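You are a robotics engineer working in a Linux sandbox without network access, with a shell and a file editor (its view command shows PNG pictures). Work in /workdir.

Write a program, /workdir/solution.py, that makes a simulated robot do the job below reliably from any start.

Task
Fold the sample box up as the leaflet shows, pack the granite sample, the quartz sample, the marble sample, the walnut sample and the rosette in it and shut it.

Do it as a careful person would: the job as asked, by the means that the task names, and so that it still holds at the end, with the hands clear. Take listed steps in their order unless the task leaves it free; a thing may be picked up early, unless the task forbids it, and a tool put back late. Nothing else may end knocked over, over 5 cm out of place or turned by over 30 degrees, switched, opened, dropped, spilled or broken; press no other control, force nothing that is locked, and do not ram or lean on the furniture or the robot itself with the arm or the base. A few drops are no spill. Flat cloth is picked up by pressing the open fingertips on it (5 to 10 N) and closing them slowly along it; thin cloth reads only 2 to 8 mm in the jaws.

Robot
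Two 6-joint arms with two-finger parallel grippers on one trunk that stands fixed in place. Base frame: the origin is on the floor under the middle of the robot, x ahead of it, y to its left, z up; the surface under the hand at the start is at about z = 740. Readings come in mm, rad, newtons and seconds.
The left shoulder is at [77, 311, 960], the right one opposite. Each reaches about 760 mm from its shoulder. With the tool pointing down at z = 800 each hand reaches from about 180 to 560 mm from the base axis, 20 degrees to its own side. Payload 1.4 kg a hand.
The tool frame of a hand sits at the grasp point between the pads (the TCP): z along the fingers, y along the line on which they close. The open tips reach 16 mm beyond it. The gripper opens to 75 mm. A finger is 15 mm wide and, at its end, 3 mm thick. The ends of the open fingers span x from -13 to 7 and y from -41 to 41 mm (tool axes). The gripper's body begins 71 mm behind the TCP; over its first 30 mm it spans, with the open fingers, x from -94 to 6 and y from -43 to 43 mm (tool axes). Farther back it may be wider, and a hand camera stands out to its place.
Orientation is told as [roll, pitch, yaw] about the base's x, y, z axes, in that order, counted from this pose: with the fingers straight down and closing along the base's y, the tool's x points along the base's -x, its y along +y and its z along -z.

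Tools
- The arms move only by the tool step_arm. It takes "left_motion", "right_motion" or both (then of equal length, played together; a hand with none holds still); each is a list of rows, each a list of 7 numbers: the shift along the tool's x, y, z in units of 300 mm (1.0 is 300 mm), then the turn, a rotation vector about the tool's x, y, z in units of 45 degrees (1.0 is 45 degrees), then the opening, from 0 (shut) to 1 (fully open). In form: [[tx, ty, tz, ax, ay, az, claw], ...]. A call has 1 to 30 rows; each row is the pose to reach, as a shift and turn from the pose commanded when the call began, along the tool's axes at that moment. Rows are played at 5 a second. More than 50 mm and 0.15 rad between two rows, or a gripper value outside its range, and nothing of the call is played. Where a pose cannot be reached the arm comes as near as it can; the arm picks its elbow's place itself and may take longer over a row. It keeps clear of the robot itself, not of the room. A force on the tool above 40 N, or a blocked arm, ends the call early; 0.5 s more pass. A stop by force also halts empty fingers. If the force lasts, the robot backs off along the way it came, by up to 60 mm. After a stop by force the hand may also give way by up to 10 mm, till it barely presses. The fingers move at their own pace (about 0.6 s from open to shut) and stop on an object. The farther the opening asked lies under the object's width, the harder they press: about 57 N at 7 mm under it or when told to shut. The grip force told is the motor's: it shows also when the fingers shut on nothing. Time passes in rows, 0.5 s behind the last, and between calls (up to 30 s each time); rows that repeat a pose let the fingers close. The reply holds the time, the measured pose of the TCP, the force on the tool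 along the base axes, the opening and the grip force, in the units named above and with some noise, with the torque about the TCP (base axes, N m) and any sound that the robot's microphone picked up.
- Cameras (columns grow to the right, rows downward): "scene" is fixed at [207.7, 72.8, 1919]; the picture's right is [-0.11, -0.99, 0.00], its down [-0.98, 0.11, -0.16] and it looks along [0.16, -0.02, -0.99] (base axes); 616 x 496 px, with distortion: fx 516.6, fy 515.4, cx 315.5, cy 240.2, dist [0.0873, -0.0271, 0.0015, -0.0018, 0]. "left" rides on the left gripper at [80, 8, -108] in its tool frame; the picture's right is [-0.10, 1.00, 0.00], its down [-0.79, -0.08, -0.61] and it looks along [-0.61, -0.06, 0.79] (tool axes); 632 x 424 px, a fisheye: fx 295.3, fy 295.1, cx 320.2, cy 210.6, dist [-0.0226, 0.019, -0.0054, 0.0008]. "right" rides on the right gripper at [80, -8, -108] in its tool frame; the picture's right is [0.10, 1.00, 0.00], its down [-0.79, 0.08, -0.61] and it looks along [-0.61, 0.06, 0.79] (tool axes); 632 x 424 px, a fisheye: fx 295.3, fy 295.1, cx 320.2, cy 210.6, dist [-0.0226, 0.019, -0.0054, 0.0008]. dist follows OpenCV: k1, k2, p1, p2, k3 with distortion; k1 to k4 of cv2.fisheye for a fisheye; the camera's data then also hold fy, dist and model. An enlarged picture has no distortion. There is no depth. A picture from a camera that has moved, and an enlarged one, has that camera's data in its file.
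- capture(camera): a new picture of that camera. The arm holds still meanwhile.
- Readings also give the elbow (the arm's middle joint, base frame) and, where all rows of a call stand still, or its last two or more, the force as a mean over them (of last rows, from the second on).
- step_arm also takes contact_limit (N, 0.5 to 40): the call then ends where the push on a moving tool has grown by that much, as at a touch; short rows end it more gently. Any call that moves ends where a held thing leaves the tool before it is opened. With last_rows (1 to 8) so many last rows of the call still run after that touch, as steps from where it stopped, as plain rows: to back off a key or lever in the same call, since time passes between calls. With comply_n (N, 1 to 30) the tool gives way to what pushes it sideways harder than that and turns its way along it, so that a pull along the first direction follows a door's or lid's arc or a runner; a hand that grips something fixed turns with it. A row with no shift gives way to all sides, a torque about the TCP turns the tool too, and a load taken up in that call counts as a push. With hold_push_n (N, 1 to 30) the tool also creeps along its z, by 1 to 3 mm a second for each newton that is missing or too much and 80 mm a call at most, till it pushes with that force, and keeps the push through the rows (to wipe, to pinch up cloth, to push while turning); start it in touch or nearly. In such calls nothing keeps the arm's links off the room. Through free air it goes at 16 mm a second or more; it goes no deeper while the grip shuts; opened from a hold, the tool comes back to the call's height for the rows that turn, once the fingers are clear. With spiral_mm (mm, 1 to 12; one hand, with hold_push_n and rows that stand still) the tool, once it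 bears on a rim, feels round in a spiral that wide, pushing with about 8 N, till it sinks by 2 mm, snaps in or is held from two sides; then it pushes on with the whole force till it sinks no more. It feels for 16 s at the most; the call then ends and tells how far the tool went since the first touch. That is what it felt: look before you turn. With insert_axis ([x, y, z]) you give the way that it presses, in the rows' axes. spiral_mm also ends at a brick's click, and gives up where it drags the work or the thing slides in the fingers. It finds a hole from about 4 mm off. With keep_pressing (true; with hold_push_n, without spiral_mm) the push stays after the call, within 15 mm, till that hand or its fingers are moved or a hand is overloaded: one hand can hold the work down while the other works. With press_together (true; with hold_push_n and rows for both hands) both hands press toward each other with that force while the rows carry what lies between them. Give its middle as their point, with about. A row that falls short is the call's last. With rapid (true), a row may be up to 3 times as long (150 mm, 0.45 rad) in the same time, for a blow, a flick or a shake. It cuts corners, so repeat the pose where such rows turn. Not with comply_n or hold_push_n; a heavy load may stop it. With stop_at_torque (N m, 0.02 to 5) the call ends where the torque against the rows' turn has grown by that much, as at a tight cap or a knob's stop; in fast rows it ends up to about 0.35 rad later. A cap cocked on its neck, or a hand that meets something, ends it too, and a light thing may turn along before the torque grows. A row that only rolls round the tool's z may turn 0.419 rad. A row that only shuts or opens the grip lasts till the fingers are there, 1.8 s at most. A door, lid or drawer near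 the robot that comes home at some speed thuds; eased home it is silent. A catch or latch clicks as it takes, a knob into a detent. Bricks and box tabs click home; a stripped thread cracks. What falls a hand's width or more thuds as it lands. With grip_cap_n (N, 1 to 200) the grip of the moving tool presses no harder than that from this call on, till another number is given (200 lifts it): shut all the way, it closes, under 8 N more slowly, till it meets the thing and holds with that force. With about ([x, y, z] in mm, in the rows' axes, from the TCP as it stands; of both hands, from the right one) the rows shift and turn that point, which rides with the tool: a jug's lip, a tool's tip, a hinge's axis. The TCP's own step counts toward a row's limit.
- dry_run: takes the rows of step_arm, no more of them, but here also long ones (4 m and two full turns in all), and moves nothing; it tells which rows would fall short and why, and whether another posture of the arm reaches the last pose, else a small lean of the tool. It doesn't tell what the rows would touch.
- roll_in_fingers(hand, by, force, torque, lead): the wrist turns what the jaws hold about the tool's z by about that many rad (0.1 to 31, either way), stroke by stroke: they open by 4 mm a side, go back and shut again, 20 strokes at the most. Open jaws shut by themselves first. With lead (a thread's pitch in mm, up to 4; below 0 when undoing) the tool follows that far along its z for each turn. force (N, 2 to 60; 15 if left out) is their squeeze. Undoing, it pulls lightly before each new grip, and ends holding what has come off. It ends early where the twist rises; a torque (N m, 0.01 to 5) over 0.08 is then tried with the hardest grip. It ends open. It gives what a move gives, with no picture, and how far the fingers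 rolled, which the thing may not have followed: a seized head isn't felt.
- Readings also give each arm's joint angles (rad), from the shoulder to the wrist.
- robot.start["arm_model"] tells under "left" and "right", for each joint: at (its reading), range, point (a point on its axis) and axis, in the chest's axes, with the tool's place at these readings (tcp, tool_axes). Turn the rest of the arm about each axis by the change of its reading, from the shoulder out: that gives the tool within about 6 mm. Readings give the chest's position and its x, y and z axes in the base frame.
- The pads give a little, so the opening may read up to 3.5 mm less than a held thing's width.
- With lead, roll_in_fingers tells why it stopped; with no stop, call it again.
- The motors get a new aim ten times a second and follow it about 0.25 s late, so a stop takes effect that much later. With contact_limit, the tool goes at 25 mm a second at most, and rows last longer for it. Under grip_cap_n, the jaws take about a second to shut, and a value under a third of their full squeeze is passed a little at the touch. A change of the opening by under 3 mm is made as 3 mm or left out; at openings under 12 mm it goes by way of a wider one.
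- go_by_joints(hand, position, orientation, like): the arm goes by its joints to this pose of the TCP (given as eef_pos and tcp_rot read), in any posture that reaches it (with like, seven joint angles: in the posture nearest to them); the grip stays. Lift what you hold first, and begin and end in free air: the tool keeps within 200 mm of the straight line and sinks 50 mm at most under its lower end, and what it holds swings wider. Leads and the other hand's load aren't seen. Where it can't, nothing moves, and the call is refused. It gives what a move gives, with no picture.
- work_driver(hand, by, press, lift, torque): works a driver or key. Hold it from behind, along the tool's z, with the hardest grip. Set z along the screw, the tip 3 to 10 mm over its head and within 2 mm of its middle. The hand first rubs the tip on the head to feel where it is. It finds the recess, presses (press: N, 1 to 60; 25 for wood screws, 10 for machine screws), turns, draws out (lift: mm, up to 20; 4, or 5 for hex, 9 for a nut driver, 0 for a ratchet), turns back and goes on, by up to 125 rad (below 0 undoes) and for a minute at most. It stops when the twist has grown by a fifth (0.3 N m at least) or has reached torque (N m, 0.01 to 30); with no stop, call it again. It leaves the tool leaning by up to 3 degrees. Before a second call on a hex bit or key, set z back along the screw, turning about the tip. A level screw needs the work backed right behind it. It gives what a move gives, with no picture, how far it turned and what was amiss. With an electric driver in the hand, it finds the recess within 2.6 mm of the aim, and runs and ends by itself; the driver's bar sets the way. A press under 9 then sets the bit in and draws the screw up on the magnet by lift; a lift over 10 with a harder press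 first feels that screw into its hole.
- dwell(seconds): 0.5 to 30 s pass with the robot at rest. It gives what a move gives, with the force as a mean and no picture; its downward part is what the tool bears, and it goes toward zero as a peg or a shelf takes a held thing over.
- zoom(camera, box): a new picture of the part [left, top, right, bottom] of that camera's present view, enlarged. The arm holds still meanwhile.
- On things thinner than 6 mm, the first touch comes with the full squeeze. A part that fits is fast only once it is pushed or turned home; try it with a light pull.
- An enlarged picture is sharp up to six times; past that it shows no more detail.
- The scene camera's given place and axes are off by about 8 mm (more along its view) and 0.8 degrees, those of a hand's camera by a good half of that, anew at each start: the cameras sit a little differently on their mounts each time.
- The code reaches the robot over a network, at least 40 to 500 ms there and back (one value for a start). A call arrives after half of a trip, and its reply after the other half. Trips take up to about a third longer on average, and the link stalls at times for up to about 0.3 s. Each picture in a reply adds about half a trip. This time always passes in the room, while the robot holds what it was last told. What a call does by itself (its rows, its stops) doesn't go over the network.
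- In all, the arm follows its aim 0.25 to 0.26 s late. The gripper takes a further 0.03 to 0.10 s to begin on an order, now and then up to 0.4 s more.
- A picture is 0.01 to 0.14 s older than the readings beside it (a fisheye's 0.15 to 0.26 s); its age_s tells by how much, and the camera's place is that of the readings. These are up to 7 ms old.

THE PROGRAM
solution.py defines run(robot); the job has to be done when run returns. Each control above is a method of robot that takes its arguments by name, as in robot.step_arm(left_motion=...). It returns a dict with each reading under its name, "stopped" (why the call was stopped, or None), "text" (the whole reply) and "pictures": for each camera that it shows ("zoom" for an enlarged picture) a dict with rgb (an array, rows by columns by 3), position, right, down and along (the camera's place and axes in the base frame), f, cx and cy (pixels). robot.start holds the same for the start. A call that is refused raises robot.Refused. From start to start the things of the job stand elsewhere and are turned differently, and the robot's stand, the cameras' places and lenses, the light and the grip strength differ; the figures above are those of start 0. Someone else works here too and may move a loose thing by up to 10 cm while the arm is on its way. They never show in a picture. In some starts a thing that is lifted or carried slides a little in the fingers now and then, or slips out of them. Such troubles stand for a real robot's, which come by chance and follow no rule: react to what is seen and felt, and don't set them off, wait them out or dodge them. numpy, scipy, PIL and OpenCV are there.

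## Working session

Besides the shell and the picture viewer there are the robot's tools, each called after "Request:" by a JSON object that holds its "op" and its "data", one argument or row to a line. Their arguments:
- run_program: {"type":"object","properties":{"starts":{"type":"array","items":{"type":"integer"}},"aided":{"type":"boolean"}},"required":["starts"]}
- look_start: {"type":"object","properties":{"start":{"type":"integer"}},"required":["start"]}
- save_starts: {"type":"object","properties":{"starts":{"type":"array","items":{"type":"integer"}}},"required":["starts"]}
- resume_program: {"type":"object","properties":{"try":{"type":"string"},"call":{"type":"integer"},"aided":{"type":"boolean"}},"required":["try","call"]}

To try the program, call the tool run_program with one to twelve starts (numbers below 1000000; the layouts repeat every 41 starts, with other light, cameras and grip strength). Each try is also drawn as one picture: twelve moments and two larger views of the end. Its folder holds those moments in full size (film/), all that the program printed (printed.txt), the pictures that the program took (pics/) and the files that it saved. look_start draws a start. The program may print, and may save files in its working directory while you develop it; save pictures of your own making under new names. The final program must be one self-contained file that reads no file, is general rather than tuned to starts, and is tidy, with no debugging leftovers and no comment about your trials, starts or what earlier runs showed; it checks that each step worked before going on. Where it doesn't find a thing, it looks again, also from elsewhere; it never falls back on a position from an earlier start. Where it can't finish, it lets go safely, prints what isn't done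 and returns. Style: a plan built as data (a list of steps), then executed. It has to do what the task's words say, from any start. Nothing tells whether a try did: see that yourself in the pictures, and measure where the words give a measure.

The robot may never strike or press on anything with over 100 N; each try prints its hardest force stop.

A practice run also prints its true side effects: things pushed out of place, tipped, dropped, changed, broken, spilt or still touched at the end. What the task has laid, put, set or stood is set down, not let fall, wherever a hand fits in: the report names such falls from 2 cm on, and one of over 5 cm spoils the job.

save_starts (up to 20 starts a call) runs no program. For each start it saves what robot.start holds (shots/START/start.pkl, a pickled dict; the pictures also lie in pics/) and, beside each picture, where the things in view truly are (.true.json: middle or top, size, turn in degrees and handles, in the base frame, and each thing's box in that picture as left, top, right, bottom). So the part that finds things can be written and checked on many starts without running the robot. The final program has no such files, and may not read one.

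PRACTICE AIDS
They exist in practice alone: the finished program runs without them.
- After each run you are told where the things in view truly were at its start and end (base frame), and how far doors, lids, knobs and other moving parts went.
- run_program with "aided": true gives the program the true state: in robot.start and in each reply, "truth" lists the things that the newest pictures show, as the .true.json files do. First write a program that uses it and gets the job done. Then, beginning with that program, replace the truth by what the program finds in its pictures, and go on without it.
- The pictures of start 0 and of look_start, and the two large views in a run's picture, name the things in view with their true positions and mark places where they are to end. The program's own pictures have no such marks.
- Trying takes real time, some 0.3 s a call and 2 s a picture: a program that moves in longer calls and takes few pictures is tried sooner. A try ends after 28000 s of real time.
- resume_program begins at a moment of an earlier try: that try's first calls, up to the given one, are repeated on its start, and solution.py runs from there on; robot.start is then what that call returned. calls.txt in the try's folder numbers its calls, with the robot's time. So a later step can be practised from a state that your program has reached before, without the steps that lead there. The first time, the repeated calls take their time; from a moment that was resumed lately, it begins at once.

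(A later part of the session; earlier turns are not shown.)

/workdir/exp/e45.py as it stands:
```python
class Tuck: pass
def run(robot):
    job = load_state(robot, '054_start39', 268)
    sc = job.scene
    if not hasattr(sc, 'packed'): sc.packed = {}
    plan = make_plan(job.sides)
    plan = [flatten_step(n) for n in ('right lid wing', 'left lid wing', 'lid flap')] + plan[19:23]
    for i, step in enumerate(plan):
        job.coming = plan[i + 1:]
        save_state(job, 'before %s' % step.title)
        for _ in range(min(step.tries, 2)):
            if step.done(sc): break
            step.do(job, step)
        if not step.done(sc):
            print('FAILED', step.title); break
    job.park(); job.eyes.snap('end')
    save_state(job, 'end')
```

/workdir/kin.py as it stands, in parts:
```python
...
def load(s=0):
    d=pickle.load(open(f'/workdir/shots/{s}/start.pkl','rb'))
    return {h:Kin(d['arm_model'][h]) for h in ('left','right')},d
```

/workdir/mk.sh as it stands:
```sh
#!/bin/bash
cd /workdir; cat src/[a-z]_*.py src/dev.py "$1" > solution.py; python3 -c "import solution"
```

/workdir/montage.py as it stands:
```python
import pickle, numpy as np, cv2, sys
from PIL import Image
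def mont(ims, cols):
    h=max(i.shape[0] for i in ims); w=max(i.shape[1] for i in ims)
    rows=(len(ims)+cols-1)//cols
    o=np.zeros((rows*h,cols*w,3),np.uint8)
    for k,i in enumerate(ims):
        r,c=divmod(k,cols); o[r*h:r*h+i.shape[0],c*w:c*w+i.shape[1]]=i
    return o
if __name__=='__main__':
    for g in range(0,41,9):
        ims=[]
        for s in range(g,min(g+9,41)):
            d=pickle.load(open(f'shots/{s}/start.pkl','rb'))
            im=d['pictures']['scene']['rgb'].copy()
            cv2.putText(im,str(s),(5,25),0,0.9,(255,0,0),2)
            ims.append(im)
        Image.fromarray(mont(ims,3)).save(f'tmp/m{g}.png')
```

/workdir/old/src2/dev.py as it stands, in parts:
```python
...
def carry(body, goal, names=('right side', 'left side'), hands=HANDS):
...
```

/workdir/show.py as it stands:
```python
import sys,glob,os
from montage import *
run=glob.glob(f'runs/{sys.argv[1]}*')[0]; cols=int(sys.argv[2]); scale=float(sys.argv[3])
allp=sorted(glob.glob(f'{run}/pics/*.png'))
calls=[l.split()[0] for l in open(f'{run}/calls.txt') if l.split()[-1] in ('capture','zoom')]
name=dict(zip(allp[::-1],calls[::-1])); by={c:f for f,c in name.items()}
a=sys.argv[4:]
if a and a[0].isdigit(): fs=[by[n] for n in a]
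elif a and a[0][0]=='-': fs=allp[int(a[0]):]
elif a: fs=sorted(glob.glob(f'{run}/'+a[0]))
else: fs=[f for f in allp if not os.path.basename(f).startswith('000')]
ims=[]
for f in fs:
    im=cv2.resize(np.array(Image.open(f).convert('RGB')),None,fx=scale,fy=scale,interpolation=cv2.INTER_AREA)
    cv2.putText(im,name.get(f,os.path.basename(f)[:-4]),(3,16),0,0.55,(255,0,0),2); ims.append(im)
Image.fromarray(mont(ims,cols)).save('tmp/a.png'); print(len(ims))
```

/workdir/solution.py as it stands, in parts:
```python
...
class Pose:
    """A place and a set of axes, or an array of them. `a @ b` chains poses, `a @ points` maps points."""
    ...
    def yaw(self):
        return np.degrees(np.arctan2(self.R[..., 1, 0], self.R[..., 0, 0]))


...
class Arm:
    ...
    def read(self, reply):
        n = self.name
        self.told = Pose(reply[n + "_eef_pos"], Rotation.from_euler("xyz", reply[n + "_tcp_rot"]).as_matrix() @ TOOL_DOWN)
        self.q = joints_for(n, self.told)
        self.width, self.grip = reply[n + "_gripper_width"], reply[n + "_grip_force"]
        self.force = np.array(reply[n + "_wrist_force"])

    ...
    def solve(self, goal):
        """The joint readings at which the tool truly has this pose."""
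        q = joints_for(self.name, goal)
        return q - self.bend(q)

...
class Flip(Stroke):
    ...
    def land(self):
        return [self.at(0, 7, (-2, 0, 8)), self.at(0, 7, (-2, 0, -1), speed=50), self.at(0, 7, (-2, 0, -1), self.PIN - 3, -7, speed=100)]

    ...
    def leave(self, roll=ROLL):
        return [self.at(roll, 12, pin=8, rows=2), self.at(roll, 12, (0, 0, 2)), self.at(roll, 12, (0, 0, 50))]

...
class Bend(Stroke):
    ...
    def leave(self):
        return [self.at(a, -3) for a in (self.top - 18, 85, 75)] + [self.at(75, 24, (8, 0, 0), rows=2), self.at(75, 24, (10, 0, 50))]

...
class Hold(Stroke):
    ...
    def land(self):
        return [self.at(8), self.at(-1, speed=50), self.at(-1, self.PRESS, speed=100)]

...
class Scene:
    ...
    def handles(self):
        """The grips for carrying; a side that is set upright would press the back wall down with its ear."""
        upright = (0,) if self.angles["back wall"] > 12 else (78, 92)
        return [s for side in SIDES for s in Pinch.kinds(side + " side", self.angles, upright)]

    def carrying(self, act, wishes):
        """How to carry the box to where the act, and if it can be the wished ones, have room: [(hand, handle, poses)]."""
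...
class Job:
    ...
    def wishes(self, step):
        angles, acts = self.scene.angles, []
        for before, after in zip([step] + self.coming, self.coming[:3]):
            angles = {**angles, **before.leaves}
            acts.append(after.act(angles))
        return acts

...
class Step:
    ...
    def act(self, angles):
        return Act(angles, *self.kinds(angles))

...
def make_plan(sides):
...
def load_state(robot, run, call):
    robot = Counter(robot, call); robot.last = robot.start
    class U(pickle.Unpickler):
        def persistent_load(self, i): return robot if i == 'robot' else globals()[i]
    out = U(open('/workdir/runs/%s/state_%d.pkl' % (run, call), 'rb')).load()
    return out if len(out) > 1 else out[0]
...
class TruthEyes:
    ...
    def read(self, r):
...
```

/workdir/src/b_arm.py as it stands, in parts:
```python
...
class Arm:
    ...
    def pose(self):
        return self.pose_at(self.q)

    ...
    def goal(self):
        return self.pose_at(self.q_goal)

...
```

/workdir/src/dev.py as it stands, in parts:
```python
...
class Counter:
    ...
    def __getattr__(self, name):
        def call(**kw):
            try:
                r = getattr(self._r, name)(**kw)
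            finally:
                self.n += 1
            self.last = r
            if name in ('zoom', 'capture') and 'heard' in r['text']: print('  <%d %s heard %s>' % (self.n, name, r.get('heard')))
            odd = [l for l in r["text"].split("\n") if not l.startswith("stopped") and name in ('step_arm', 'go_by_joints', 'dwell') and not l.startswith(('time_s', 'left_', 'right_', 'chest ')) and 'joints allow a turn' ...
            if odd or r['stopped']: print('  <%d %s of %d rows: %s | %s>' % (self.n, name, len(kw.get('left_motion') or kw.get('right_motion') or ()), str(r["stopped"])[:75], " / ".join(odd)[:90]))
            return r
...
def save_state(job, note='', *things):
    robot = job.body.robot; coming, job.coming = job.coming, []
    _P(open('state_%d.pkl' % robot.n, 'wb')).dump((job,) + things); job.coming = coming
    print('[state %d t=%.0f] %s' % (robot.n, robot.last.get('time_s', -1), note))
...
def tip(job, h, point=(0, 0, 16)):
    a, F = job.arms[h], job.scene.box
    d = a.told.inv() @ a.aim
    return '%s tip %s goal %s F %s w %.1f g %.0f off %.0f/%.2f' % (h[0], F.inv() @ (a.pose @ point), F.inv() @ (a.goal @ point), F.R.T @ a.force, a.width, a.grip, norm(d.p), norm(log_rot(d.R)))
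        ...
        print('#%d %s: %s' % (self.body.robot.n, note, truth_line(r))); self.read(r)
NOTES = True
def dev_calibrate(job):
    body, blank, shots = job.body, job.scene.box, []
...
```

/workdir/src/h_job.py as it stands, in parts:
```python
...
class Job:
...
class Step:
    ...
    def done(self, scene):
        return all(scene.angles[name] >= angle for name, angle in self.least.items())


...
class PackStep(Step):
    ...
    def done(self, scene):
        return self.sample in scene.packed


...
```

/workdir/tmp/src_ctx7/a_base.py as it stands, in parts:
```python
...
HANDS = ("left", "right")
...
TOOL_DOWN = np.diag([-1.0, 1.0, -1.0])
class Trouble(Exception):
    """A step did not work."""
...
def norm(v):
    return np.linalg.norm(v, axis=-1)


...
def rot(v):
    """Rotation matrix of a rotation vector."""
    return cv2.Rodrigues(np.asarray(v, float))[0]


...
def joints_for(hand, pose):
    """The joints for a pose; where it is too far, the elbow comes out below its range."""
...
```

Request:
{"op": "resume_program", "data": {
  "try": "054_start39",
  "call": 268,
  "aided": true
}}

```text
start 39: the program crashed; ended at 748 s after 59 calls; force stops 1, the hardest at 40 N; side effects: sample box right side is still touched; sample box right front ear is still touched; sample box left side is still touched; picture: runs/081_start39/film.png
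truly, at the start (base frame, mm): sample box middle [420.0, -113.0, 741.0], turned -165.0 degrees; granite sample middle [377.0, 186.0, 750.0], turned 70.0 degrees; sample box inside top [420.0, -114.0, 743.0], turned -165.0 degrees; quartz sample middle [477.0, 130.0, 750.0], turned -102.0 degrees; marble sample middle [259.0, 308.0, 750.0], turned 135.0 degrees; walnut sample middle [607.0, 226.0, 749.0], turned -94.0 degrees; rosette middle [506.0, 245.0, 750.0], turned -142.0 degrees; sample box right front ear middle [275.0, -39.0, 741.0], turned to -0.0 degrees (shut 90.0, open 0.0); sample box inner wall middle [378.0, 47.0, 741.0], turned to -0.0 degrees (shut 90.0, open 0.0); sample box right side middle [301.0, -143.0, 741.0], turned to 0.0 degrees (shut 90.0, open 0.0); sample box front wall middle [393.0, -9.0, 741.0], turned to -0.0 degrees (shut 90.0, open 0.0); sample box wall top middle [386.0, 19.0, 741.0], turned to -0.0 degrees (shut 90.0, open 0.0); sample box left front ear middle [511.0, 22.0, 741.0], turned to -0.0 degrees (shut 90.0, open 0.0); sample box right back ear middle [328.0, -246.0, 741.0], turned to 0.0 degrees (shut 90.0, open 0.0); sample box back wall middle [447.0, -216.0, 741.0], turned to -0.0 degrees (shut 90.0, open 0.0); sample box left side middle [538.0, -82.0, 741.0], turned to 0.0 degrees (shut 90.0, open 0.0)
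truly, at the end (base frame, mm): sample box middle [288.0, 407.0, 841.0], turned -137.0 degrees; sample box inside top [289.0, 405.0, 842.0], turned -137.0 degrees; quartz sample middle [477.0, 130.0, 750.0], turned -102.0 degrees; marble sample middle [261.0, 333.0, 750.0], turned 152.0 degrees; walnut sample middle [607.0, 226.0, 749.0], turned -94.0 degrees; rosette middle [506.0, 245.0, 750.0], turned -142.0 degrees; sample box left front ear middle [247.0, 489.0, 940.0], turned to 62.1 degrees (shut 90.0, open 0.0); sample box left side middle [332.0, 446.0, 939.0], turned to 51.3 degrees (shut 90.0, open 0.0); sample box front wall middle [210.0, 480.0, 848.0], turned to 0.2 degrees (shut 90.0, open 0.0); sample box left back ear middle [382.0, 366.0, 929.0], turned to 62.8 degrees (shut 90.0, open 0.0); sample box wall top middle [188.0, 499.0, 850.0], turned to 1.0 degrees (shut 90.0, open 0.0); sample box inner wall middle [167.0, 495.0, 865.0], turned to 63.2 degrees (shut 90.0, open 0.0); sample box right front ear middle [175.0, 421.0, 810.0], turned to 64.7 degrees (shut 90.0, open 0.0); sample box back wall middle [365.0, 333.0, 836.0], turned to 6.7 degrees (shut 90.0, open 0.0); sample box right side middle [230.0, 348.0, 784.0], turned to 88.6 degrees (shut 90.0, open 0.0); sample box right back ear middle [309.0, 297.0, 797.0], turned to 59.6 degrees (shut 90.0, open 0.0)
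truly, parts that move: sample box right front ear turns from 90 (shut) to 0 (open) degrees: -0 at the start, -0.1 to 110.5 on the way, 64.7 at the end; sample box inner wall turns from 90 (shut) to 0 (open) degrees: -0 at the start, -0 to 112.6 on the way, 63.2 at the end; sample box right side turns from 90 (shut) to 0 (open) degrees: 0 at the start, 0 to 123.3 on the way, 88.6 at the end; sample box front wall turns from 90 (shut) to 0 (open) degrees: -0 at the start, -0.2 to 0.8 on the way, 0.2 at the end; sample box wall top turns from 90 (shut) to 0 (open) degrees: -0 at the start, -0.3 to 10.1 on the way, 1 at the end; sample box left front ear turns from 90 (shut) to 0 (open) degrees: -0 at the start, -0 to 109.4 on the way, 62.1 at the end; sample box right back ear turns from 90 (shut) to 0 (open) degrees: 0 at the start, 0 to 109.3 on the way, 59.6 at the end; sample box back wall turns from 90 (shut) to 0 (open) degrees: -0 at the start, -0.3 to 30.7 on the way, 6.7 at the end
[state 268 t=591] before crease the right lid wing well
#280 right {'right lid wing': 95}: box [355, -85, 742] y213 t0 RW=84 FLAP=70 RBE=62 LW=70 LBE=63 RS=70 LS=71
#286 right {'right lid wing': 95}: box [355, -86, 742] y212 t0 RW=96 FLAP=70 RBE=62 LW=70 LBE=63 RS=70 LS=71
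[state 286 t=-1] before crease the left lid wing well
#292 right {'left lid wing': 95}: box [346, -87, 742] y209 t0 LW=77 FLAP=70 LBE=62 RW=96 RBE=62 LS=70
#298 right {'left lid wing': 95}: box [342, -88, 742] y208 t0 LW=93 FLAP=70 LBE=62 RW=96 RBE=62 LS=70
[state 298 t=-1] before crease the lid flap well
#304 right {'lid flap': 95}: box [337, -79, 742] y208 t0 FLAP=90 LW=93 RW=96 LBE=62 RBE=62 LS=70
[state 304 t=-1] before lift the back wall
#316 right {'back wall': 34}: box [338, -79, 741] y208 t0 LW=93 RFE=63 LFE=62 LID=-2 FLAP=90 LBE=63 IW=64 RS=63
[state 316 t=-1] before fold the back wall up
Traceback (most recent call last):
  File "solution.py", line 1960, in run
    step.do(job, step)
    ~~~~~~~^^^^^^^^^^^
  File "solution.py", line 1606, in crease
    hand, strokes = self.begin(step)
                    ~~~~~~~~~~^^^^^^
  File "solution.py", line 1566, in begin
    cast = self.arrange(step)
  File "solution.py", line 1545, in arrange
    self.clear_away()
    ^^^^^^^^^^^^^^^
AttributeError: 'Job' object has no attribute 'clear_away'
```

```bash
cd /workdir; cut -c1-200 runs/081_start39/printed.txt | head -30; tail -32 runs/081_start39/calls.txt | cut -c1-150; grep -n "^#2[5-9]\|^#30" runs/054_start39/printed.txt | cut -c1-170
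```

```text
[state 268 t=591] before crease the right lid wing well
#280 right {'right lid wing': 95}: box [355, -85, 742] y213 t0 RW=84 FLAP=70 RBE=62 LW=70 LBE=63 RS=70 LS=71
#286 right {'right lid wing': 95}: box [355, -86, 742] y212 t0 RW=96 FLAP=70 RBE=62 LW=70 LBE=63 RS=70 LS=71
[state 286 t=-1] before crease the left lid wing well
#292 right {'left lid wing': 95}: box [346, -87, 742] y209 t0 LW=77 FLAP=70 LBE=62 RW=96 RBE=62 LS=70
#298 right {'left lid wing': 95}: box [342, -88, 742] y208 t0 LW=93 FLAP=70 LBE=62 RW=96 RBE=62 LS=70
[state 298 t=-1] before crease the lid flap well
#304 right {'lid flap': 95}: box [337, -79, 742] y208 t0 FLAP=90 LW=93 RW=96 LBE=62 RBE=62 LS=70
[state 304 t=-1] before lift the back wall
#316 right {'back wall': 34}: box [338, -79, 741] y208 t0 LW=93 RFE=63 LFE=62 LID=-2 FLAP=90 LBE=63 IW=64 RS=63
[state 316 t=-1] before fold the back wall up
Traceback (most recent call last):
  File "solution.py", line 1960, in run
    step.do(job, step)
    ~~~~~~~^^^^^^^^^^^
  File "solution.py", line 1606, in crease
    hand, strokes = self.begin(step)
                    ~~~~~~~~~~^^^^^^
  File "solution.py", line 1566, in begin
    cast = self.arrange(step)
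  File "solution.py", line 1545, in arrange
    self.clear_away()
    ^^^^^^^^^^^^^^^
AttributeError: 'Job' object has no attribute 'clear_away'
296 663.6 s dwell
297 666.3 s step_arm
298 666.4 s capture
299 669.4 s step_arm
300 669.5 s capture
301 674.3 s step_arm
302 678.9 s dwell
303 681.5 s step_arm
304 681.6 s capture
305 684.5 s step_arm
306 687.7 s step_arm
307 687.8 s capture
308 689.9 s step_arm
309 692.6 s step_arm
310 692.7 s capture
311 700.5 s step_arm
312 701.3 s step_arm
313 705.9 s dwell
314 709.4 s step_arm
315 711.0 s step_arm
316 711.1 s capture
317 720.5 s step_arm
318 722.6 s step_arm
319 722.7 s capture
320 727.6 s step_arm
321 730.4 s step_arm
322 730.5 s capture
323 733.6 s step_arm
324 733.7 s capture
325 744.6 s step_arm
326 747.4 s step_arm
327 747.5 s capture
42:#250 right {'right back ear': 63}: box [368, -86, 742] y210 t0 RBE=63 LS=70 LFE=63 RS=71 IW=64 RW=70 RFE=63
44:#268 right {'left back ear': 63}: box [333, -86, 742] y166 t0 LBE=63 RFE=63 LS=71 LFE=62 RS=71 IW=64
46:#279 right {'back wall': 27}: box [334, -87, 741] y167 t0 LW=71 RFE=63 LFE=62 FLAP=70 IW=64 RS=63
47:#290 right {'back wall': 27}: box [335, -88, 741] y168 t0 LW=71 RFE=63 LFE=62 FLAP=70 LID=-2 IW=64 RS=63
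```

View /workdir/runs/081_start39/film.png

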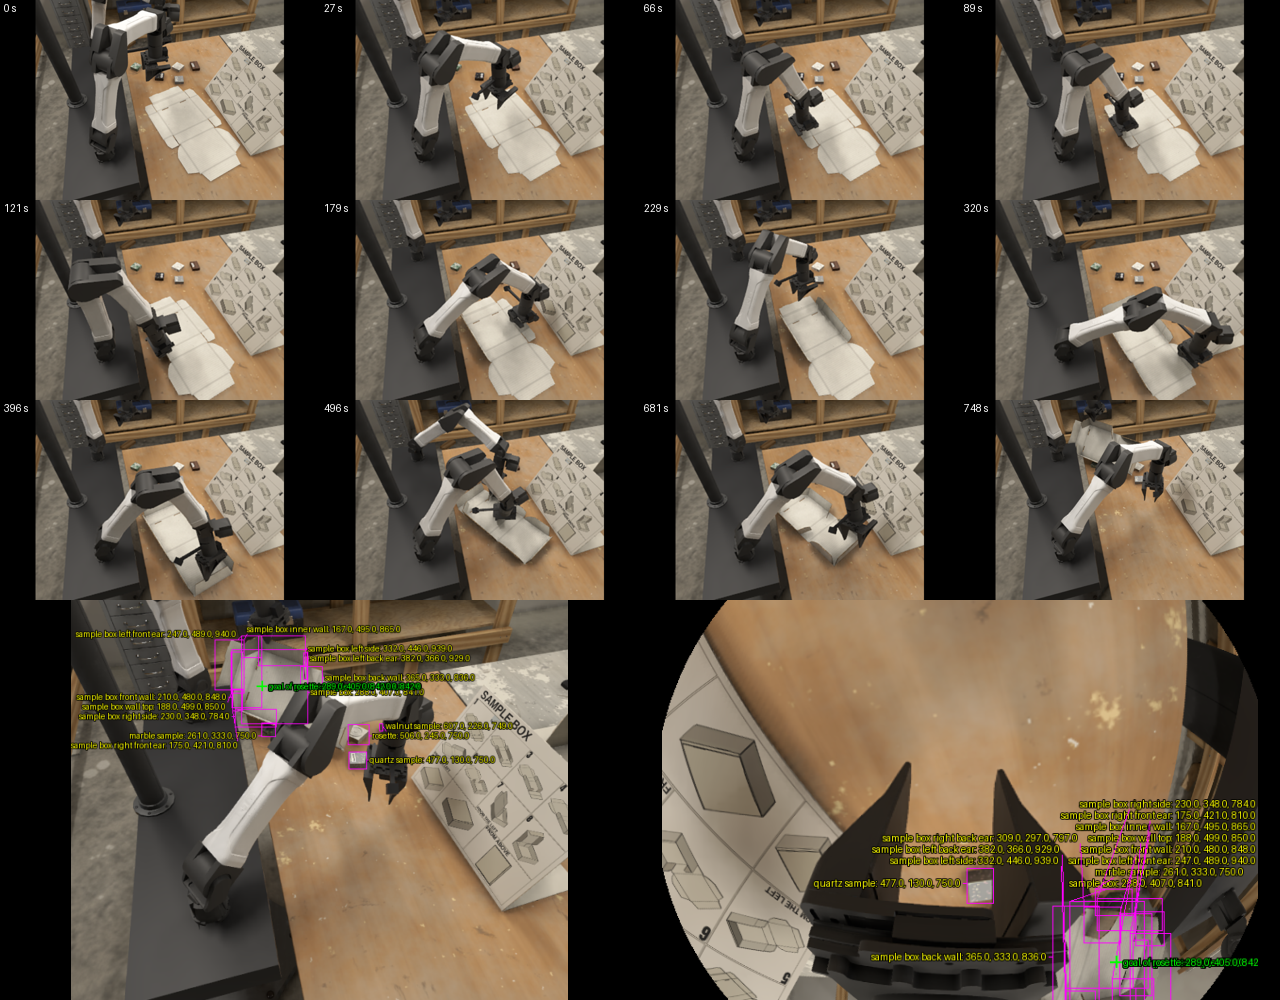

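```bash
cd /workdir && ls runs/081_start39/pics | tail -14 | tr '\n' ' '; python3 show.py 081 3 0.66 -6; python3 - <<'E'
import pickle,numpy as np,glob
np.set_printoptions(precision=1,suppress=True,linewidth=200)
for f in sorted(glob.glob('/workdir/runs/081_start39/look_*.pkl'))[-7:]:
    d=pickle.load(open(f,'rb')); T={t['name']:t for t in d['truth']}
    print(f[-7:-4],d['hand'],d['note'],T.get('sample box',{}).get('centre'),T.get('sample box',{}).get('yaw'),'BW',round(d['now']['back wall']),{k:(v[0],round(v[2])) for k,v in d['tools'].items()})
E
```

```text
356_left.json 356_left.png 359_right.json 359_right.png 365_right.json 365_right.png 369_left.json 369_left.png 372_left.json 372_left.png 374_left.json 374_left.png 377_right.json 377_right.png 6
307 left hover [337.0, -79.0, 742.0] -152.0 BW 0 {'left': (array([308. , -42.6, 848.1]), 0), 'right': (array([ 237.9, -483.2,  959.4]), 75)}
310 right hover [337.0, -79.0, 741.0] -152.0 BW 0 {'left': (array([307.6, -39.2, 755.1]), 0), 'right': (array([ 519.1, -232.8,  822.2]), 40)}
316 right {'back wall': 34} [338.0, -79.0, 741.0] -152.0 BW 1 {'left': (array([312.8, -41.3, 846.7]), 0), 'right': (array([ 484.2, -172.8,  890.3]), 40)}
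319 left hover [338.0, -79.0, 741.0] -152.0 BW 31 {'left': (array([434.8, -20.5, 843. ]), 44), 'right': (array([ 236. , -480.8,  961.2]), 40)}
322 left hover [397.0, -83.0, 741.0] -137.0 BW 29 {'left': (array([436.6,  23.6, 787.8]), 44), 'right': (array([ 235.8, -480.8,  961.1]), 40)}
324 left hover [363.0, -73.0, 818.0] 159.0 BW 19 {'left': (array([422.5, -26.6, 884. ]), 6), 'right': (array([ 235.7, -480.7,  961.1]), 40)}
327 right hover [288.0, 407.0, 841.0] -137.0 BW 7 {'left': (array([279.8, 482.7, 967.3]), 3), 'right': (array([ 451.4, -106.5,  850.1]), 44)}
```

View /workdir/tmp/a.png

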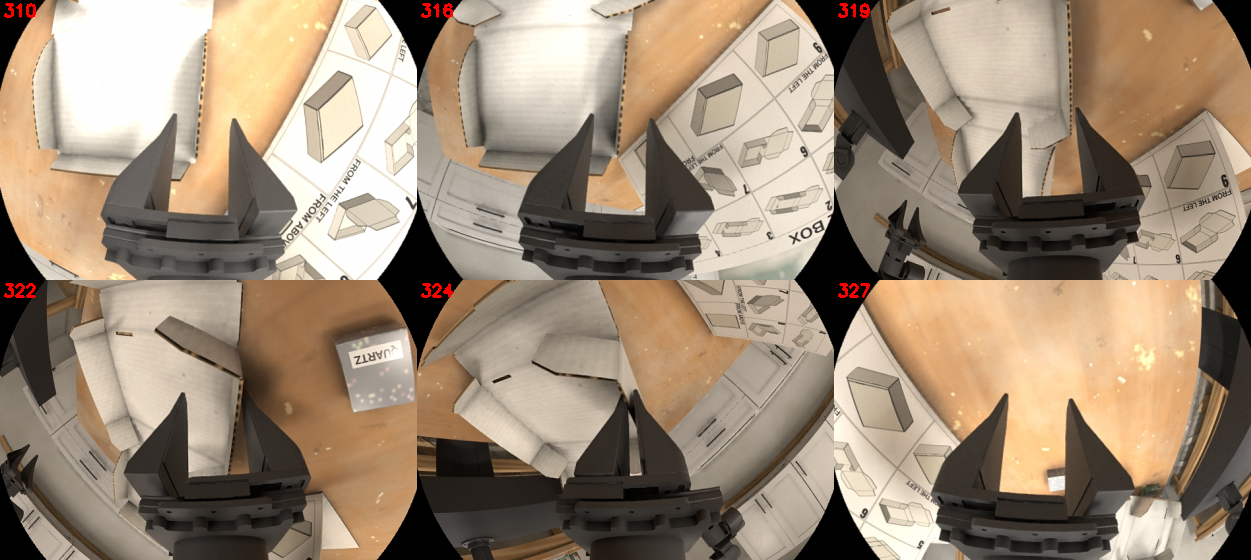

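```bash
cd /workdir && ls runs/081_start39 | grep -v look | tr '\n' ' '; cat > tmp/t16.py <<'E'
import sys; sys.path.insert(0,'/workdir')
exec(open('/workdir/solution.py').read())
class R: start={}; Refused=Exception
job=load_state(R,'081_start39',316)
sc=job.scene; plan=make_plan(job.sides); job.coming=plan[21:23]
print(sc.angles)
legs=sc.carrying(plan[20].act(sc.angles), job.wishes(plan[20]))
for h,pick,boxes in legs:
    hd=sc.handles()[pick]
    print(h,pick,hd.name,hd.rest,hd.angle,hd.tilt,[(b.p,b.yaw()) for b in boxes])
    for to in hd.land()+hd.leave(): print((boxes[-1]@to.pose).p,to.gap, job.arms[h].solve(boxes[-1]@to.pose))
E
python3 tmp/t16.py; cat runs/081_start39/pics/372_left.json | head -c 600
```

```text
calls.txt film film.png pics printed.txt solution.py state_268.pkl state_286.pkl state_298.pkl state_304.pkl state_316.pkl {'floor': 0.0, 'front wall': 0.0, 'wall top': 1.0, 'inner wall': 63.5, 'back wall': 31.001456171948252, 'lid': -1.9, 'lid flap': 90.3, 'right side': 63.2, 'right front ear': 62.9, 'right back ear': 62.1, 'right lid wing': 96.1, 'left side': 70.5, 'left front ear': 62.3, 'left back ear': 62.7, 'left lid wing': 92.7}
left 34 left side 70.5 70.5 15 [(array([335. , -74.9, 740. ]), np.float64(-151.68640752099154)), (array([365. , -74.9, 740. ]), np.float64(-136.68640752099154)), (array([395. , -74.9, 740. ]), np.float64(-136.68640752099154))]
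[476.6   2.  785.8] 44 [-29.8  67.6  44.5  56.5  23.8  12.4]
[476.6   2.  785.8] 6 [-29.8  67.6  44.5  56.5  23.8  12.4]
[476.6   2.  785.8] 0.0 [-29.8  67.6  44.5  56.5  23.8  12.4]
[476.6   2.  785.8] 0.0 [-29.8  67.6  44.5  56.5  23.8  12.4]
[476.6   2.  785.8] 0.0 [-29.8  67.6  44.5  56.5  23.8  12.4]
[476.6   2.  785.8] 44 [-29.8  67.6  44.5  56.5  23.8  12.4]
[476.6   2.  845.8] 44 [-29.8  66.1  33.7  68.8  23.8  12.4]
{"position": [416.1, 116.3, 876.2], "right": [0.6306, 0.5795, -0.5161], "down": [0.7525, -0.294, 0.5893], "along": [0.1898, -0.7601, -0.6215], "f": 295.3, "cx": 320.2, "cy": 210.6, "fy": 295.1, "dist": [-0.0226, 0.019, -0.0054, 0.0008], "model": "fisheye", "age_s": 0.213}
```

```bash
cd /workdir && grep -n "<" runs/054_start39/printed.txt | cut -c1-170 | head -5; grep -c "<[0-9]" runs/07[5-9]*/printed.txt; ls runs/081_start39/film; python3 - <<'E'
import json,numpy as np
for n in (369,372,374):
    d=json.load(open('/workdir/runs/081_start39/pics/%d_left.json'%n)); print(n,d['position'],d['along'])
E
ls runs/081_start39/pics | sed -n '1,200p' | grep png | tr '\n' ' '
```

```text
4:  <54 step_arm: stopped in row 5 (right hand): the force on the tool passed its limit at 40 N (the readings are from after the stop); the commanded pose is now the meas
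13:  <107 step_arm: stopped in row 4 (right hand): the arm was blocked (hand on something outside); the commanded pose is now the measured one | stopped in row 4 (right h
53:  <342 step_arm: None | left hand out of reach, approached as far as the arm can: row 20 (row 20: the arm would meet the other arm; short by 6.0 mm and 0.035 rad)>
56:  <355 step_arm: None | left hand out of reach, approached as far as the arm can: row 11 (row 11: the arm would meet the other arm; short by 10.0 mm and 0.017 rad)>
64:  <376 step_arm: None | left hand out of reach, approached as far as the arm can: row 4 (row 4: joint 4 at its end (1 is at the shoulder); short by 8.0 mm and 0.017 ra
runs/075_start39/printed.txt:0
runs/076_start39/printed.txt:0
runs/077_start39/printed.txt:0
runs/078_start39/printed.txt:1
runs/079_start39/printed.txt:1
00_0s.png
01_27s.png
02_66s.png
03_89s.png
04_121s.png
05_179s.png
06_229s.png
07_320s.png
08_396s.png
09_496s.png
10_681s.png
11_748s.png
369 [417.8, 81.3, 920.0] [0.1514, -0.8371, -0.5257]
372 [416.1, 116.3, 876.2] [0.1898, -0.7601, -0.6215]
374 [469.9, 71.1, 957.1] [-0.3491, -0.805, -0.4798]
314_right.png 317_right.png 320_right.png 323_right.png 327_right.png 329_right.png 333_right.png 335_right.png 340_right.png 342_right.png 346_right.png 348_right.png 353_right.png 356_left.png 359_right.png 365_right.png 369_left.png 372_left.png 374_left.png 377_right.png 
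```

```bash
cd /workdir && python3 - <<'E'
s=open('src/dev.py').read()
s=s.replace("            self.last = r\n","            self.last = r\n            if self.n in VERBOSE and name == 'step_arm': print(self.n, np.array(kw.get('left_motion') or kw.get('right_motion')).round(2).tolist()[-1], len(kw.get('left_motion') or kw.get('right_motion')), r['text'][:900].replace('\\n', ' | '))\n")
s=s.replace("NOTES = True","NOTES = True\nVERBOSE = ()")
open('src/dev.py','w').write(s)
s=open('exp/e45.py').read()
s=s.replace("def run(robot):","VERBOSE = (320, 321)\ndef run(robot):").replace("        if not step.done(sc):\n","        if i == 4: save_state(job, 'x')\n        if not step.done(sc):\n")
s=s.replace("    sc = job.scene\n","    sc = job.scene\n    carry = Job.carry\n    def c(self, hand, *a):\n        ok = carry(self, hand, *a); print('carried', ok, tip(self, hand))\n        if norm(self.arms[hand].pose.p - self.arms[hand].goal.p) > 20: raise Trouble('off')\n        return ok\n    Job.carry = c\n")
open('exp/e45.py','w').write(s)
E
./mk.sh exp/e45.py
```

```text
(no output)
```

Request:
{"op": "resume_program", "data": {
  "try": "054_start39",
  "call": 268,
  "aided": true
}}

```text
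start 39: the program ran to its end; ended at 814 s after 84 calls; force stops 0; side effects: none; picture: runs/082_start39/film.png
truly, at the start (base frame, mm): sample box middle [420.0, -113.0, 741.0], turned -165.0 degrees; granite sample middle [377.0, 186.0, 750.0], turned 70.0 degrees; sample box inside top [420.0, -114.0, 743.0], turned -165.0 degrees; quartz sample middle [477.0, 130.0, 750.0], turned -102.0 degrees; marble sample middle [259.0, 308.0, 750.0], turned 135.0 degrees; walnut sample middle [607.0, 226.0, 749.0], turned -94.0 degrees; rosette middle [506.0, 245.0, 750.0], turned -142.0 degrees; sample box right front ear middle [275.0, -39.0, 741.0], turned to -0.0 degrees (shut 90.0, open 0.0); sample box inner wall middle [378.0, 47.0, 741.0], turned to -0.0 degrees (shut 90.0, open 0.0); sample box right side middle [301.0, -143.0, 741.0], turned to 0.0 degrees (shut 90.0, open 0.0); sample box front wall middle [393.0, -9.0, 741.0], turned to -0.0 degrees (shut 90.0, open 0.0); sample box wall top middle [386.0, 19.0, 741.0], turned to -0.0 degrees (shut 90.0, open 0.0); sample box left front ear middle [511.0, 22.0, 741.0], turned to -0.0 degrees (shut 90.0, open 0.0); sample box right back ear middle [328.0, -246.0, 741.0], turned to 0.0 degrees (shut 90.0, open 0.0); sample box back wall middle [447.0, -216.0, 741.0], turned to -0.0 degrees (shut 90.0, open 0.0); sample box left side middle [538.0, -82.0, 741.0], turned to 0.0 degrees (shut 90.0, open 0.0)
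truly, at the end (base frame, mm): sample box middle [405.0, -82.0, 741.0], turned -136.0 degrees; granite sample middle [377.0, 186.0, 750.0], turned 70.0 degrees; sample box inside top [406.0, -84.0, 743.0], turned -136.0 degrees; quartz sample middle [477.0, 130.0, 750.0], turned -102.0 degrees; marble sample middle [259.0, 308.0, 750.0], turned 135.0 degrees; walnut sample middle [607.0, 226.0, 749.0], turned -94.0 degrees; rosette middle [506.0, 245.0, 750.0], turned -142.0 degrees; sample box right lid wing middle [448.0, -263.0, 848.0], turned to 84.4 degrees (shut 90.0, open 0.0); sample box right back ear middle [406.0, -207.0, 776.0], turned to 63.4 degrees (shut 90.0, open 0.0); sample box right side middle [327.0, -157.0, 764.0], turned to 63.5 degrees (shut 90.0, open 0.0); sample box lid flap middle [550.0, -234.0, 901.0], turned to 90.5 degrees (shut 90.0, open 0.0); sample box lid middle [523.0, -206.0, 832.0], turned to 0.2 degrees (shut 90.0, open 0.0); sample box right front ear middle [280.0, -75.0, 776.0], turned to 62.7 degrees (shut 90.0, open 0.0)
truly, parts that move: sample box right front ear turns from 90 (shut) to 0 (open) degrees: -0 at the start, -0 to 63.1 on the way, 62.7 at the end; sample box inner wall turns from 90 (shut) to 0 (open) degrees: -0 at the start, -0 to 63.5 on the way, 63.4 at the end; sample box right side turns from 90 (shut) to 0 (open) degrees: 0 at the start, 0 to 70.7 on the way, 63.5 at the end; sample box front wall turns from 90 (shut) to 0 (open) degrees: -0 at the start, -0 to 0.9 on the way, 0.7 at the end; sample box wall top turns from 90 (shut) to 0 (open) degrees: -0 at the start, -0 to 1 on the way, 1 at the end; sample box left front ear turns from 90 (shut) to 0 (open) degrees: -0 at the start, -0 to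 62.5 on the way, 62.1 at the end; sample box right back ear turns from 90 (shut) to 0 (open) degrees: 0 at the start, 0 to 104.4 on the way, 63.4 at the end; sample box back wall turns from 90 (shut) to 0 (open) degrees: -0 at the start, -0.1 to 96.9 on the way, 45 at the end
, 741] y208 t0 RW=84 LFE=62 LS=63 LID=-2 RBE=63 FLAP=90 IW=63 LBE=63 RFE=63 BW=29
[state 316 t=-1] before fold the back wall up
320 [0.04, 0.2, 0.12, -0.08, -0.15, -0.28, 0.0] 18 time_s: 726.9 | left_eef_pos: [454.2, 30.4, 789.8] | left_tcp_rot: [-0.501, -0.265, -0.7] | left_wrist_force: [-0.5, 0.2, 0.6] | left_wrist_torque: [0.0, 0.09, -0.02] | left_gripper_width: 2.2 | left_grip_force: 54.2 | left_joint angles: [0.44, 1.038, 0.0, 1.087, 0.897, 1.021, -0.293] | left_elbow: [283.9, 194.9, 1094.0] | right_eef_pos: [235.3, -484.7, 964.3] | right_tcp_rot: [-0.008, 0.025, 0.866] | right_wrist_force: [0.2, 0.9, -1.0] | right_wrist_torque: [-0.02, 0.02, -0.01] | right_gripper_width: 39.5 | right_grip_force: 0.0 | right_joint angles: [-0.623, -0.073, 0.0, 1.963, 1.244, 1.595, -1.489] | right_elbow: [60.0, -300.0, 1223.1] | left joints allow a turn about the tool's z of: [1.745, -2.443] | chest position: [-0.0, 0.0, 959.9] | chest axes: [[1.0, 0.0, 0.0], [0.0, 1.0, 0.0], [0.0, 0.0, 1.0]] | stops so far: 2, the hardest at 40 N
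321 [-0.07, -0.12, -0.18, -0.0, -0.01, 0.01, 0.59] 7 time_s: 729.5 | left_eef_pos: [455.7, 26.7, 849.5] | left_tcp_rot: [-0.498, -0.276, -0.703] | left_wrist_force: [-2.7, 1.3, -2.2] | left_wrist_torque: [-0.11, -0.07, -0.05] | left_gripper_width: 44.2 | left_grip_force: 0.0 | left_joint angles: [0.445, 0.972, 0.0, 0.972, 1.068, 1.021, -0.291] | left_elbow: [275.0, 197.0, 1108.9] | right_eef_pos: [235.3, -484.8, 964.3] | right_tcp_rot: [-0.008, 0.025, 0.866] | right_wrist_force: [0.2, 0.2, -1.2] | right_wrist_torque: [-0.01, -0.03, 0.03] | right_gripper_width: 39.5 | right_grip_force: 0.2 | right_joint angles: [-0.623, -0.073, 0.0, 1.963, 1.244, 1.595, -1.489] | right_elbow: [60.0, -300.0, 1223.1] | left joints allow a turn about the tool's z of: [1.745, -2.443] | chest position: [-0.0, 0.0, 959.9] | chest axes: [[1.0, 0.0, 0.0], [0.0, 1.0, 0.0], [0.0, 0.0, 1.0]] | stops so far: 2, the hardest at 40 N
carried True l tip [-111.8  -41.8   91.7] goal [-112.8  -46.1   89.6] F [ 1.1 -2.8 -2.2] w 44.2 g 0 off 3/0.00
#332 right {'back wall': 52}: box [387, -81, 741] y215 t0 RW=84 LFE=62 RBE=62 LS=63 IW=63 RFE=63
carried True r tip [110.9  51.1  87.3] goal [110.8  50.9  89.1] F [-0.7 -0.6 -3.5] w 44.2 g 0 off 5/0.01
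#349 right {'back wall': 52}: box [405, -82, 741] y224 t0 RW=84 LFE=62 RBE=63 LS=64 IW=63 RFE=63
[state 349 t=-1] x
FAILED fold the back wall up
#352 end: box [405, -82, 741] y224 t0 RW=84 RBE=63 RS=64 FLAP=90 RFE=63
[state 352 t=-1] end
```

```bash
cd /workdir && cat > tmp/t16.py <<'E'
import sys; sys.path.insert(0,'/workdir')
exec(open('/workdir/solution.py').read())
class R: start={}; Refused=Exception
job=load_state(R,'081_start39',316); a=job.arms['left']
for n in (316,319,322,324,327):
    d=pickle.load(open('/workdir/runs/081_start39/look_%d.pkl'%n,'rb')); t=d['tools']['left']
    print(n,t[0],t[3]-a.offset,t[2],'before',d['before'][0],Pose(*d['before'][:2]).yaw())
E
python3 tmp/t16.py; cut -c1-150 runs/082_start39/printed.txt | head -14
```

```text
316 [312.8 -41.3 846.7] [-65.1  31.  100.5  28.9 -17.6  45.2] 0.0 before [334.1 -75.1 740. ] -151.81512926895414
319 [434.8 -20.5 843. ] [-35.   64.5  37.4  71.3  24.7  23.1] 44.0 before [335.  -74.9 740. ] -151.68640752099154
322 [436.6  23.6 787.8] [-27.7  79.1  25.1  81.1  30.9  14.1] 44.0 before [393.4 -76.2 740. ] -136.66751027821167
324 [422.5 -26.6 884. ] [-41.3  27.4  97.   26.   19.1  85. ] 5.9 before [393.8 -78.5 740. ] -136.95462692277505
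327 [279.8 482.7 967.3] [ 34.5  -5.3 112.   61.2   7.8  81.1] 3.0 before [359.8 -69.3 740. ] 157.3431778753674
[state 268 t=591] before crease the right lid wing well
carried True r tip [-108.3    3.    90.2] goal [-107.6    2.3   91.9] F [-0.2  0.3 -2.3] w 44.4 g 0 off 5/0.01
#280 right {'right lid wing': 95}: box [358, -86, 742] y212 t0 RW=79 FLAP=70 RBE=62 LW=70 LBE=63 RS=70 LS=71
#286 right {'right lid wing': 95}: box [358, -86, 742] y212 t0 RW=95 FLAP=70 RBE=62 LW=70 LBE=63 RS=70 LS=71
[state 286 t=-1] before crease the left lid wing well
#292 right {'left lid wing': 95}: box [350, -87, 742] y209 t0 LW=85 FLAP=70 LBE=63 RW=95 RBE=62 LS=70
#298 right {'left lid wing': 95}: box [349, -89, 742] y209 t0 LW=96 FLAP=70 LBE=63 RW=95 RBE=62 LS=70
[state 298 t=-1] before crease the lid flap well
#304 right {'lid flap': 95}: box [345, -81, 742] y209 t0 FLAP=90 LW=96 RW=95 LBE=62 RBE=62 LS=70
[state 304 t=-1] before lift the back wall
#316 right {'back wall': 34}: box [343, -80, 741] y208 t0 RW=84 LFE=62 LS=63 LID=-2 RBE=63 FLAP=90 IW=63 LBE=63 RFE=63 BW=29
[state 316 t=-1] before fold the back wall up
320 [0.04, 0.2, 0.12, -0.08, -0.15, -0.28, 0.0] 18 time_s: 726.9 | left_eef_pos: [454.2, 30.4, 789.8] | left_tcp_rot: [-0.501, -0.265, -0.7] | left_wr
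321 [-0.07, -0.12, -0.18, -0.0, -0.01, 0.01, 0.59] 7 time_s: 729.5 | left_eef_pos: [455.7, 26.7, 849.5] | left_tcp_rot: [-0.498, -0.276, -0.703] | lef
```

```bash
cd /workdir && cat > exp/e46.py <<'E'
def run(robot):
    print(robot.start['text'][:2500]); print([k for k in robot.start])
E
./mk.sh exp/e46.py
```

```text
(no output)
```

Request:
{"op": "resume_program", "data": {
  "try": "081_start39",
  "call": 321,
  "aided": true
}}

```text
start 39: the program ran to its end; ended at 730 s after 0 calls; force stops 0; side effects: none; picture: runs/083_start39/film.png
truly, at the start (base frame, mm): sample box middle [420.0, -113.0, 741.0], turned -165.0 degrees; granite sample middle [377.0, 186.0, 750.0], turned 70.0 degrees; sample box inside top [420.0, -114.0, 743.0], turned -165.0 degrees; quartz sample middle [477.0, 130.0, 750.0], turned -102.0 degrees; marble sample middle [259.0, 308.0, 750.0], turned 135.0 degrees; walnut sample middle [607.0, 226.0, 749.0], turned -94.0 degrees; rosette middle [506.0, 245.0, 750.0], turned -142.0 degrees; sample box right front ear middle [275.0, -39.0, 741.0], turned to -0.0 degrees (shut 90.0, open 0.0); sample box inner wall middle [378.0, 47.0, 741.0], turned to -0.0 degrees (shut 90.0, open 0.0); sample box right side middle [301.0, -143.0, 741.0], turned to 0.0 degrees (shut 90.0, open 0.0); sample box front wall middle [393.0, -9.0, 741.0], turned to -0.0 degrees (shut 90.0, open 0.0); sample box wall top middle [386.0, 19.0, 741.0], turned to -0.0 degrees (shut 90.0, open 0.0); sample box left front ear middle [511.0, 22.0, 741.0], turned to -0.0 degrees (shut 90.0, open 0.0); sample box right back ear middle [328.0, -246.0, 741.0], turned to 0.0 degrees (shut 90.0, open 0.0); sample box back wall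 middle [447.0, -216.0, 741.0], turned to -0.0 degrees (shut 90.0, open 0.0); sample box left side middle [538.0, -82.0, 741.0], turned to 0.0 degrees (shut 90.0, open 0.0)
truly, at the end (base frame, mm): sample box middle [397.0, -83.0, 741.0], turned -137.0 degrees; granite sample middle [377.0, 186.0, 750.0], turned 70.0 degrees; sample box inside top [398.0, -84.0, 743.0], turned -137.0 degrees; quartz sample middle [477.0, 130.0, 750.0], turned -102.0 degrees; marble sample middle [259.0, 308.0, 750.0], turned 135.0 degrees; walnut sample middle [607.0, 226.0, 749.0], turned -94.0 degrees; rosette middle [506.0, 245.0, 750.0], turned -142.0 degrees; sample box left front ear middle [398.0, 43.0, 776.0], turned to 62.3 degrees (shut 90.0, open 0.0); sample box left side middle [477.0, -9.0, 764.0], turned to 62.7 degrees (shut 90.0, open 0.0); sample box front wall middle [324.0, -4.0, 742.0], turned to 0.1 degrees (shut 90.0, open 0.0); sample box wall top middle [305.0, 18.0, 742.0], turned to 1.0 degrees (shut 90.0, open 0.0); sample box left back ear middle [522.0, -92.0, 776.0], turned to 62.6 degrees (shut 90.0, open 0.0); sample box inner wall middle [295.0, 28.0, 764.0], turned to 63.5 degrees (shut 90.0, open 0.0); sample box back wall middle [468.0, -159.0, 754.0], turned to 28.8 degrees (shut 90.0, open 0.0); sample box right front ear middle [273.0, -73.0, 776.0], turned to 62.9 degrees (shut 90.0, open 0.0); sample box right side middle [318.0, -156.0, 764.0], turned to 63.2 degrees (shut 90.0, open 0.0)
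truly, parts that move: sample box right front ear turns from 90 (shut) to 0 (open) degrees: -0 at the start, -0 to 63.1 on the way, 62.9 at the end; sample box inner wall turns from 90 (shut) to 0 (open) degrees: -0 at the start, -0 to 63.5 on the way, 63.5 at the end; sample box right side turns from 90 (shut) to 0 (open) degrees: 0 at the start, 0 to 70.7 on the way, 63.2 at the end; sample box front wall turns from 90 (shut) to 0 (open) degrees: -0 at the start, -0.1 to 0.1 on the way, 0.1 at the end; sample box wall top turns from 90 (shut) to 0 (open) degrees: -0 at the start, -0 to 1 on the way, 1 at the end; sample box left front ear turns from 90 (shut) to 0 (open) degrees: -0 at the start, -0 to 62.5 on the way, 62.3 at the end; sample box right back ear turns from 90 (shut) to 0 (open) degrees: 0 at the start, 0 to 62.5 on the way, 62.5 at the end; sample box back wall turns from 90 (shut) to 0 (open) degrees: -0 at the start, -0 to 30.7 on the way, 28.8 at the end
time_s: 730.4
left_eef_pos: [439.4, 15.0, 790.8]
left_tcp_rot: [-0.546, -0.035, -0.695]
left_wrist_force: [7.7, -3.2, -3.3]
left_wrist_torque: [0.01, 0.06, 0.0]
left_gripper_width: 44.0
left_grip_force: 0.1
left_joint angles: [0.483, 1.382, 0.0, 0.435, 1.419, 1.03, -0.248]
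left_elbow: [307.1, 170.0, 1008.9]
right_eef_pos: [234.3, -484.3, 963.9]
right_tcp_rot: [-0.003, 0.025, 0.864]
right_wrist_force: [0.3, -1.1, -0.1]
right_wrist_torque: [-0.05, 0.03, 0.02]
right_gripper_width: 40.1
right_grip_force: 0.0
right_joint angles: [-0.623, -0.073, 0.0, 1.963, 1.25, 1.595, -1.487]
right_elbow: [60.8, -299.9, 1222.8]
left joints allow a turn about the tool's z of: [1.745, -2.269]
chest position: [-0.0, 0.0, 959.9]
chest axes: [[1.0, 0.0, 0.0], [0.0, 1.0, 0.0], [0.0, 0.0, 1.0]]
stops so far: 2, the hardest at 40 N
['stopped', 'text', 'time_s', 'left_eef_pos', 'left_tcp_rot', 'left_wrist_force', 'left_wrist_torque', 'left_gripper_width', 'left_grip_force', 'left_joint angles', 'left_elbow', 'right_eef_pos', 'right_tcp_rot', 'right_wrist_force', 'right_wrist_torque', 'right_gripper_width', 'right_grip_force', 'right_joint angles', 'right_elbow', "left joints allow a turn about the tool's z of", 'chest position', 'chest axes', 'stops so far', 'truth', 'pictures', 'arm_model']
```

```bash
cd /workdir && ./mk.sh exp/e45.py; cat > tmp/fake.py <<'E'
class Fake:
    Refused=Exception
    def __init__(s): s.start={}; s.cmd={}; s.w={}; s.log=False
    def bind(s,job):
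        for h,a in job.arms.items(): s.cmd[h]=a.aim; s.w[h]=a.gap
    def reply(s):
        r={'stopped':None,'text':'','time_s':0}
        for h,P in s.cmd.items():
            r[h+'_eef_pos']=P.p; r[h+'_tcp_rot']=Rotation.from_matrix(P.R@TOOL_DOWN).as_euler('xyz'); r[h+'_gripper_width']=s.w[h]; r[h+'_grip_force']=0; r[h+'_wrist_force']=[0,0,0]
        return r
    def dwell(s,**k): return s.reply()
    def step_arm(s,**k):
        for h in HANDS:
            o=s.cmd[h]
            for row in k.get(h+'_motion',()):
                row=np.array(row); s.cmd[h]=o@Pose(row[:3]*300,rot(row[3:6]*np.pi/4)); s.w[h]=row[6]*75
                if s.log: print(h,s.cmd[h].p,joints_for(h,s.cmd[h]),s.w[h])
        return s.reply()
E
cat > tmp/t16.py <<'E'
import sys; sys.path.insert(0,'/workdir')
exec(open('/workdir/solution.py').read()); exec(open('/workdir/tmp/fake.py').read()); VERBOSE=()
R=Fake(); job=load_state(R,'081_start39',316); R.bind(job)
class E:
    def check_box(s,*a): print('look')
job.eyes=E()
sc=job.scene; plan=make_plan(job.sides); job.coming=plan[21:23]
legs=sc.carrying(plan[20].act(sc.angles), job.wishes(plan[20]))
R.log=True; job.carry(*legs[0])
E
python3 tmp/t16.py | tail -24; sed -n 150,172p src/a_base.py; python3 -c "
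import pickle;d=pickle.load(open('/workdir/shots/0/start.pkl','rb'));print([(j['range']) for j in d['arm_model']['left']['joints']])" 2>&1 | tail -1
```

```text
left [435.1 -30.  785.9] [-34.9  66.1  48.2  58.9  25.3  22.7] 25.0
left [435.1 -30.  785.9] [-34.9  66.1  48.2  58.9  25.3  22.7] 15.5
left [435.1 -30.  785.9] [-34.9  66.1  48.2  58.9  25.3  22.7] 6.0
left [435.1 -30.  785.9] [-34.9  66.1  48.2  58.9  25.3  22.7] 0.0
left [435.1 -30.  785.9] [-34.9  66.1  48.2  58.9  25.3  22.7] 0.0
left [435.1 -30.  785.9] [-34.9  66.1  48.2  58.9  25.3  22.7] 0.0
left [435.1 -30.  785.9] [-34.9  66.1  48.2  58.9  25.3  22.7] 0.0
left [442.2 -22.2 792.2] [-33.7  62.7  53.4  54.7  24.4  18.6] 0.0
left [446.7 -14.2 793. ] [-32.5  60.3  57.9  50.9  23.9  14.5] 0.0
left [451.1  -6.2 793.8] [-31.3  58.2  62.   47.4  23.3  10.5] 0.0
left [479.7  -6.4 790.3] [-29.6  67.8  44.1  57.   24.   12.6] 0.0
left [480.   -6.6 788.8] [-29.6  67.8  44.4  56.6  24.   12.6] 0.0
left [479.2  -6.1 787.2] [-29.6  67.9  44.7  56.4  24.   12.6] 0.0
left [479.   -6.  786.3] [-29.6  67.9  44.8  56.3  24.   12.6] 0.0
  <319 step_arm of 18 rows: None | >
left [480.3  -6.2 792.5] [-29.6  66.9  45.4  56.   24.   12.7] 0.0
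left [479.8  -5.5 792.5] [-29.5  66.5  46.1  55.7  24.1  12.7] 0.0
left [479.8  -5.5 792.5] [-29.5  66.5  46.1  55.7  24.1  12.7] 14.666666666666666
left [479.8  -5.5 792.5] [-29.5  66.5  46.1  55.7  24.1  12.7] 29.333333333333332
left [479.8  -5.5 792.5] [-29.5  66.5  46.1  55.7  24.1  12.7] 44.0
left [480.   -5.6 824.6] [-29.5  65.   41.7  61.5  24.1  12.7] 44.0
left [479.5  -5.3 854.6] [-29.5  64.8  35.4  68.1  24.1  12.7] 44.0
  <320 step_arm of 7 rows: None | >
look
def tool_at(hand, q):
    R = rz(q[..., 0]) @ ry(q[..., 1:4].sum(-1)) @ rx(q[..., 4]) @ rz(q[..., 5])
    return Pose(arm_points(hand, q)[..., 3, :] + R @ WRIST_TO_TCP, R)


def joints_for(hand, pose):
    """The joints for a pose; where it is too far, the elbow comes out below its range."""
    w = pose.p - pose.R @ WRIST_TO_TCP - SHOULDER[hand]
    azimuth = np.degrees(np.arctan2(w[..., 1], w[..., 0]))
    R = rz(-azimuth) @ pose.R
    swing = -np.degrees(np.arcsin(np.clip(R[..., 1, 2], -1, 1)))
    pitch = np.degrees(np.arctan2(R[..., 0, 2], R[..., 2, 2])) % 360
    across = R[..., 0, :] * cos(pitch)[..., None] - R[..., 2, :] * sin(pitch)[..., None]
    roll = np.degrees(np.arctan2(-across[..., 1], across[..., 0]))
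    out = norm(w[..., :2]) - SHOULDER_OUT - WRIST_LINK * sin(pitch)
    high = w[..., 2] - WRIST_LINK * cos(pitch)
    c = (out ** 2 + high ** 2 - UPPER_ARM ** 2 - FOREARM ** 2) / (2 * UPPER_ARM * FOREARM)
    bend = np.degrees(np.arccos(np.clip(c, -1, 1)))
    shoulder = np.degrees(np.arctan2(out, high) - np.arctan2(FOREARM * sin(bend), UPPER_ARM + FOREARM * cos(bend)))
    elbow = bend + FOREARM_KINK
    return np.stack([azimuth, shoulder, elbow - 60 * np.maximum(c - 1, 0), pitch - shoulder - elbow, swing, roll], -1)


KeyError: 'joints'
```

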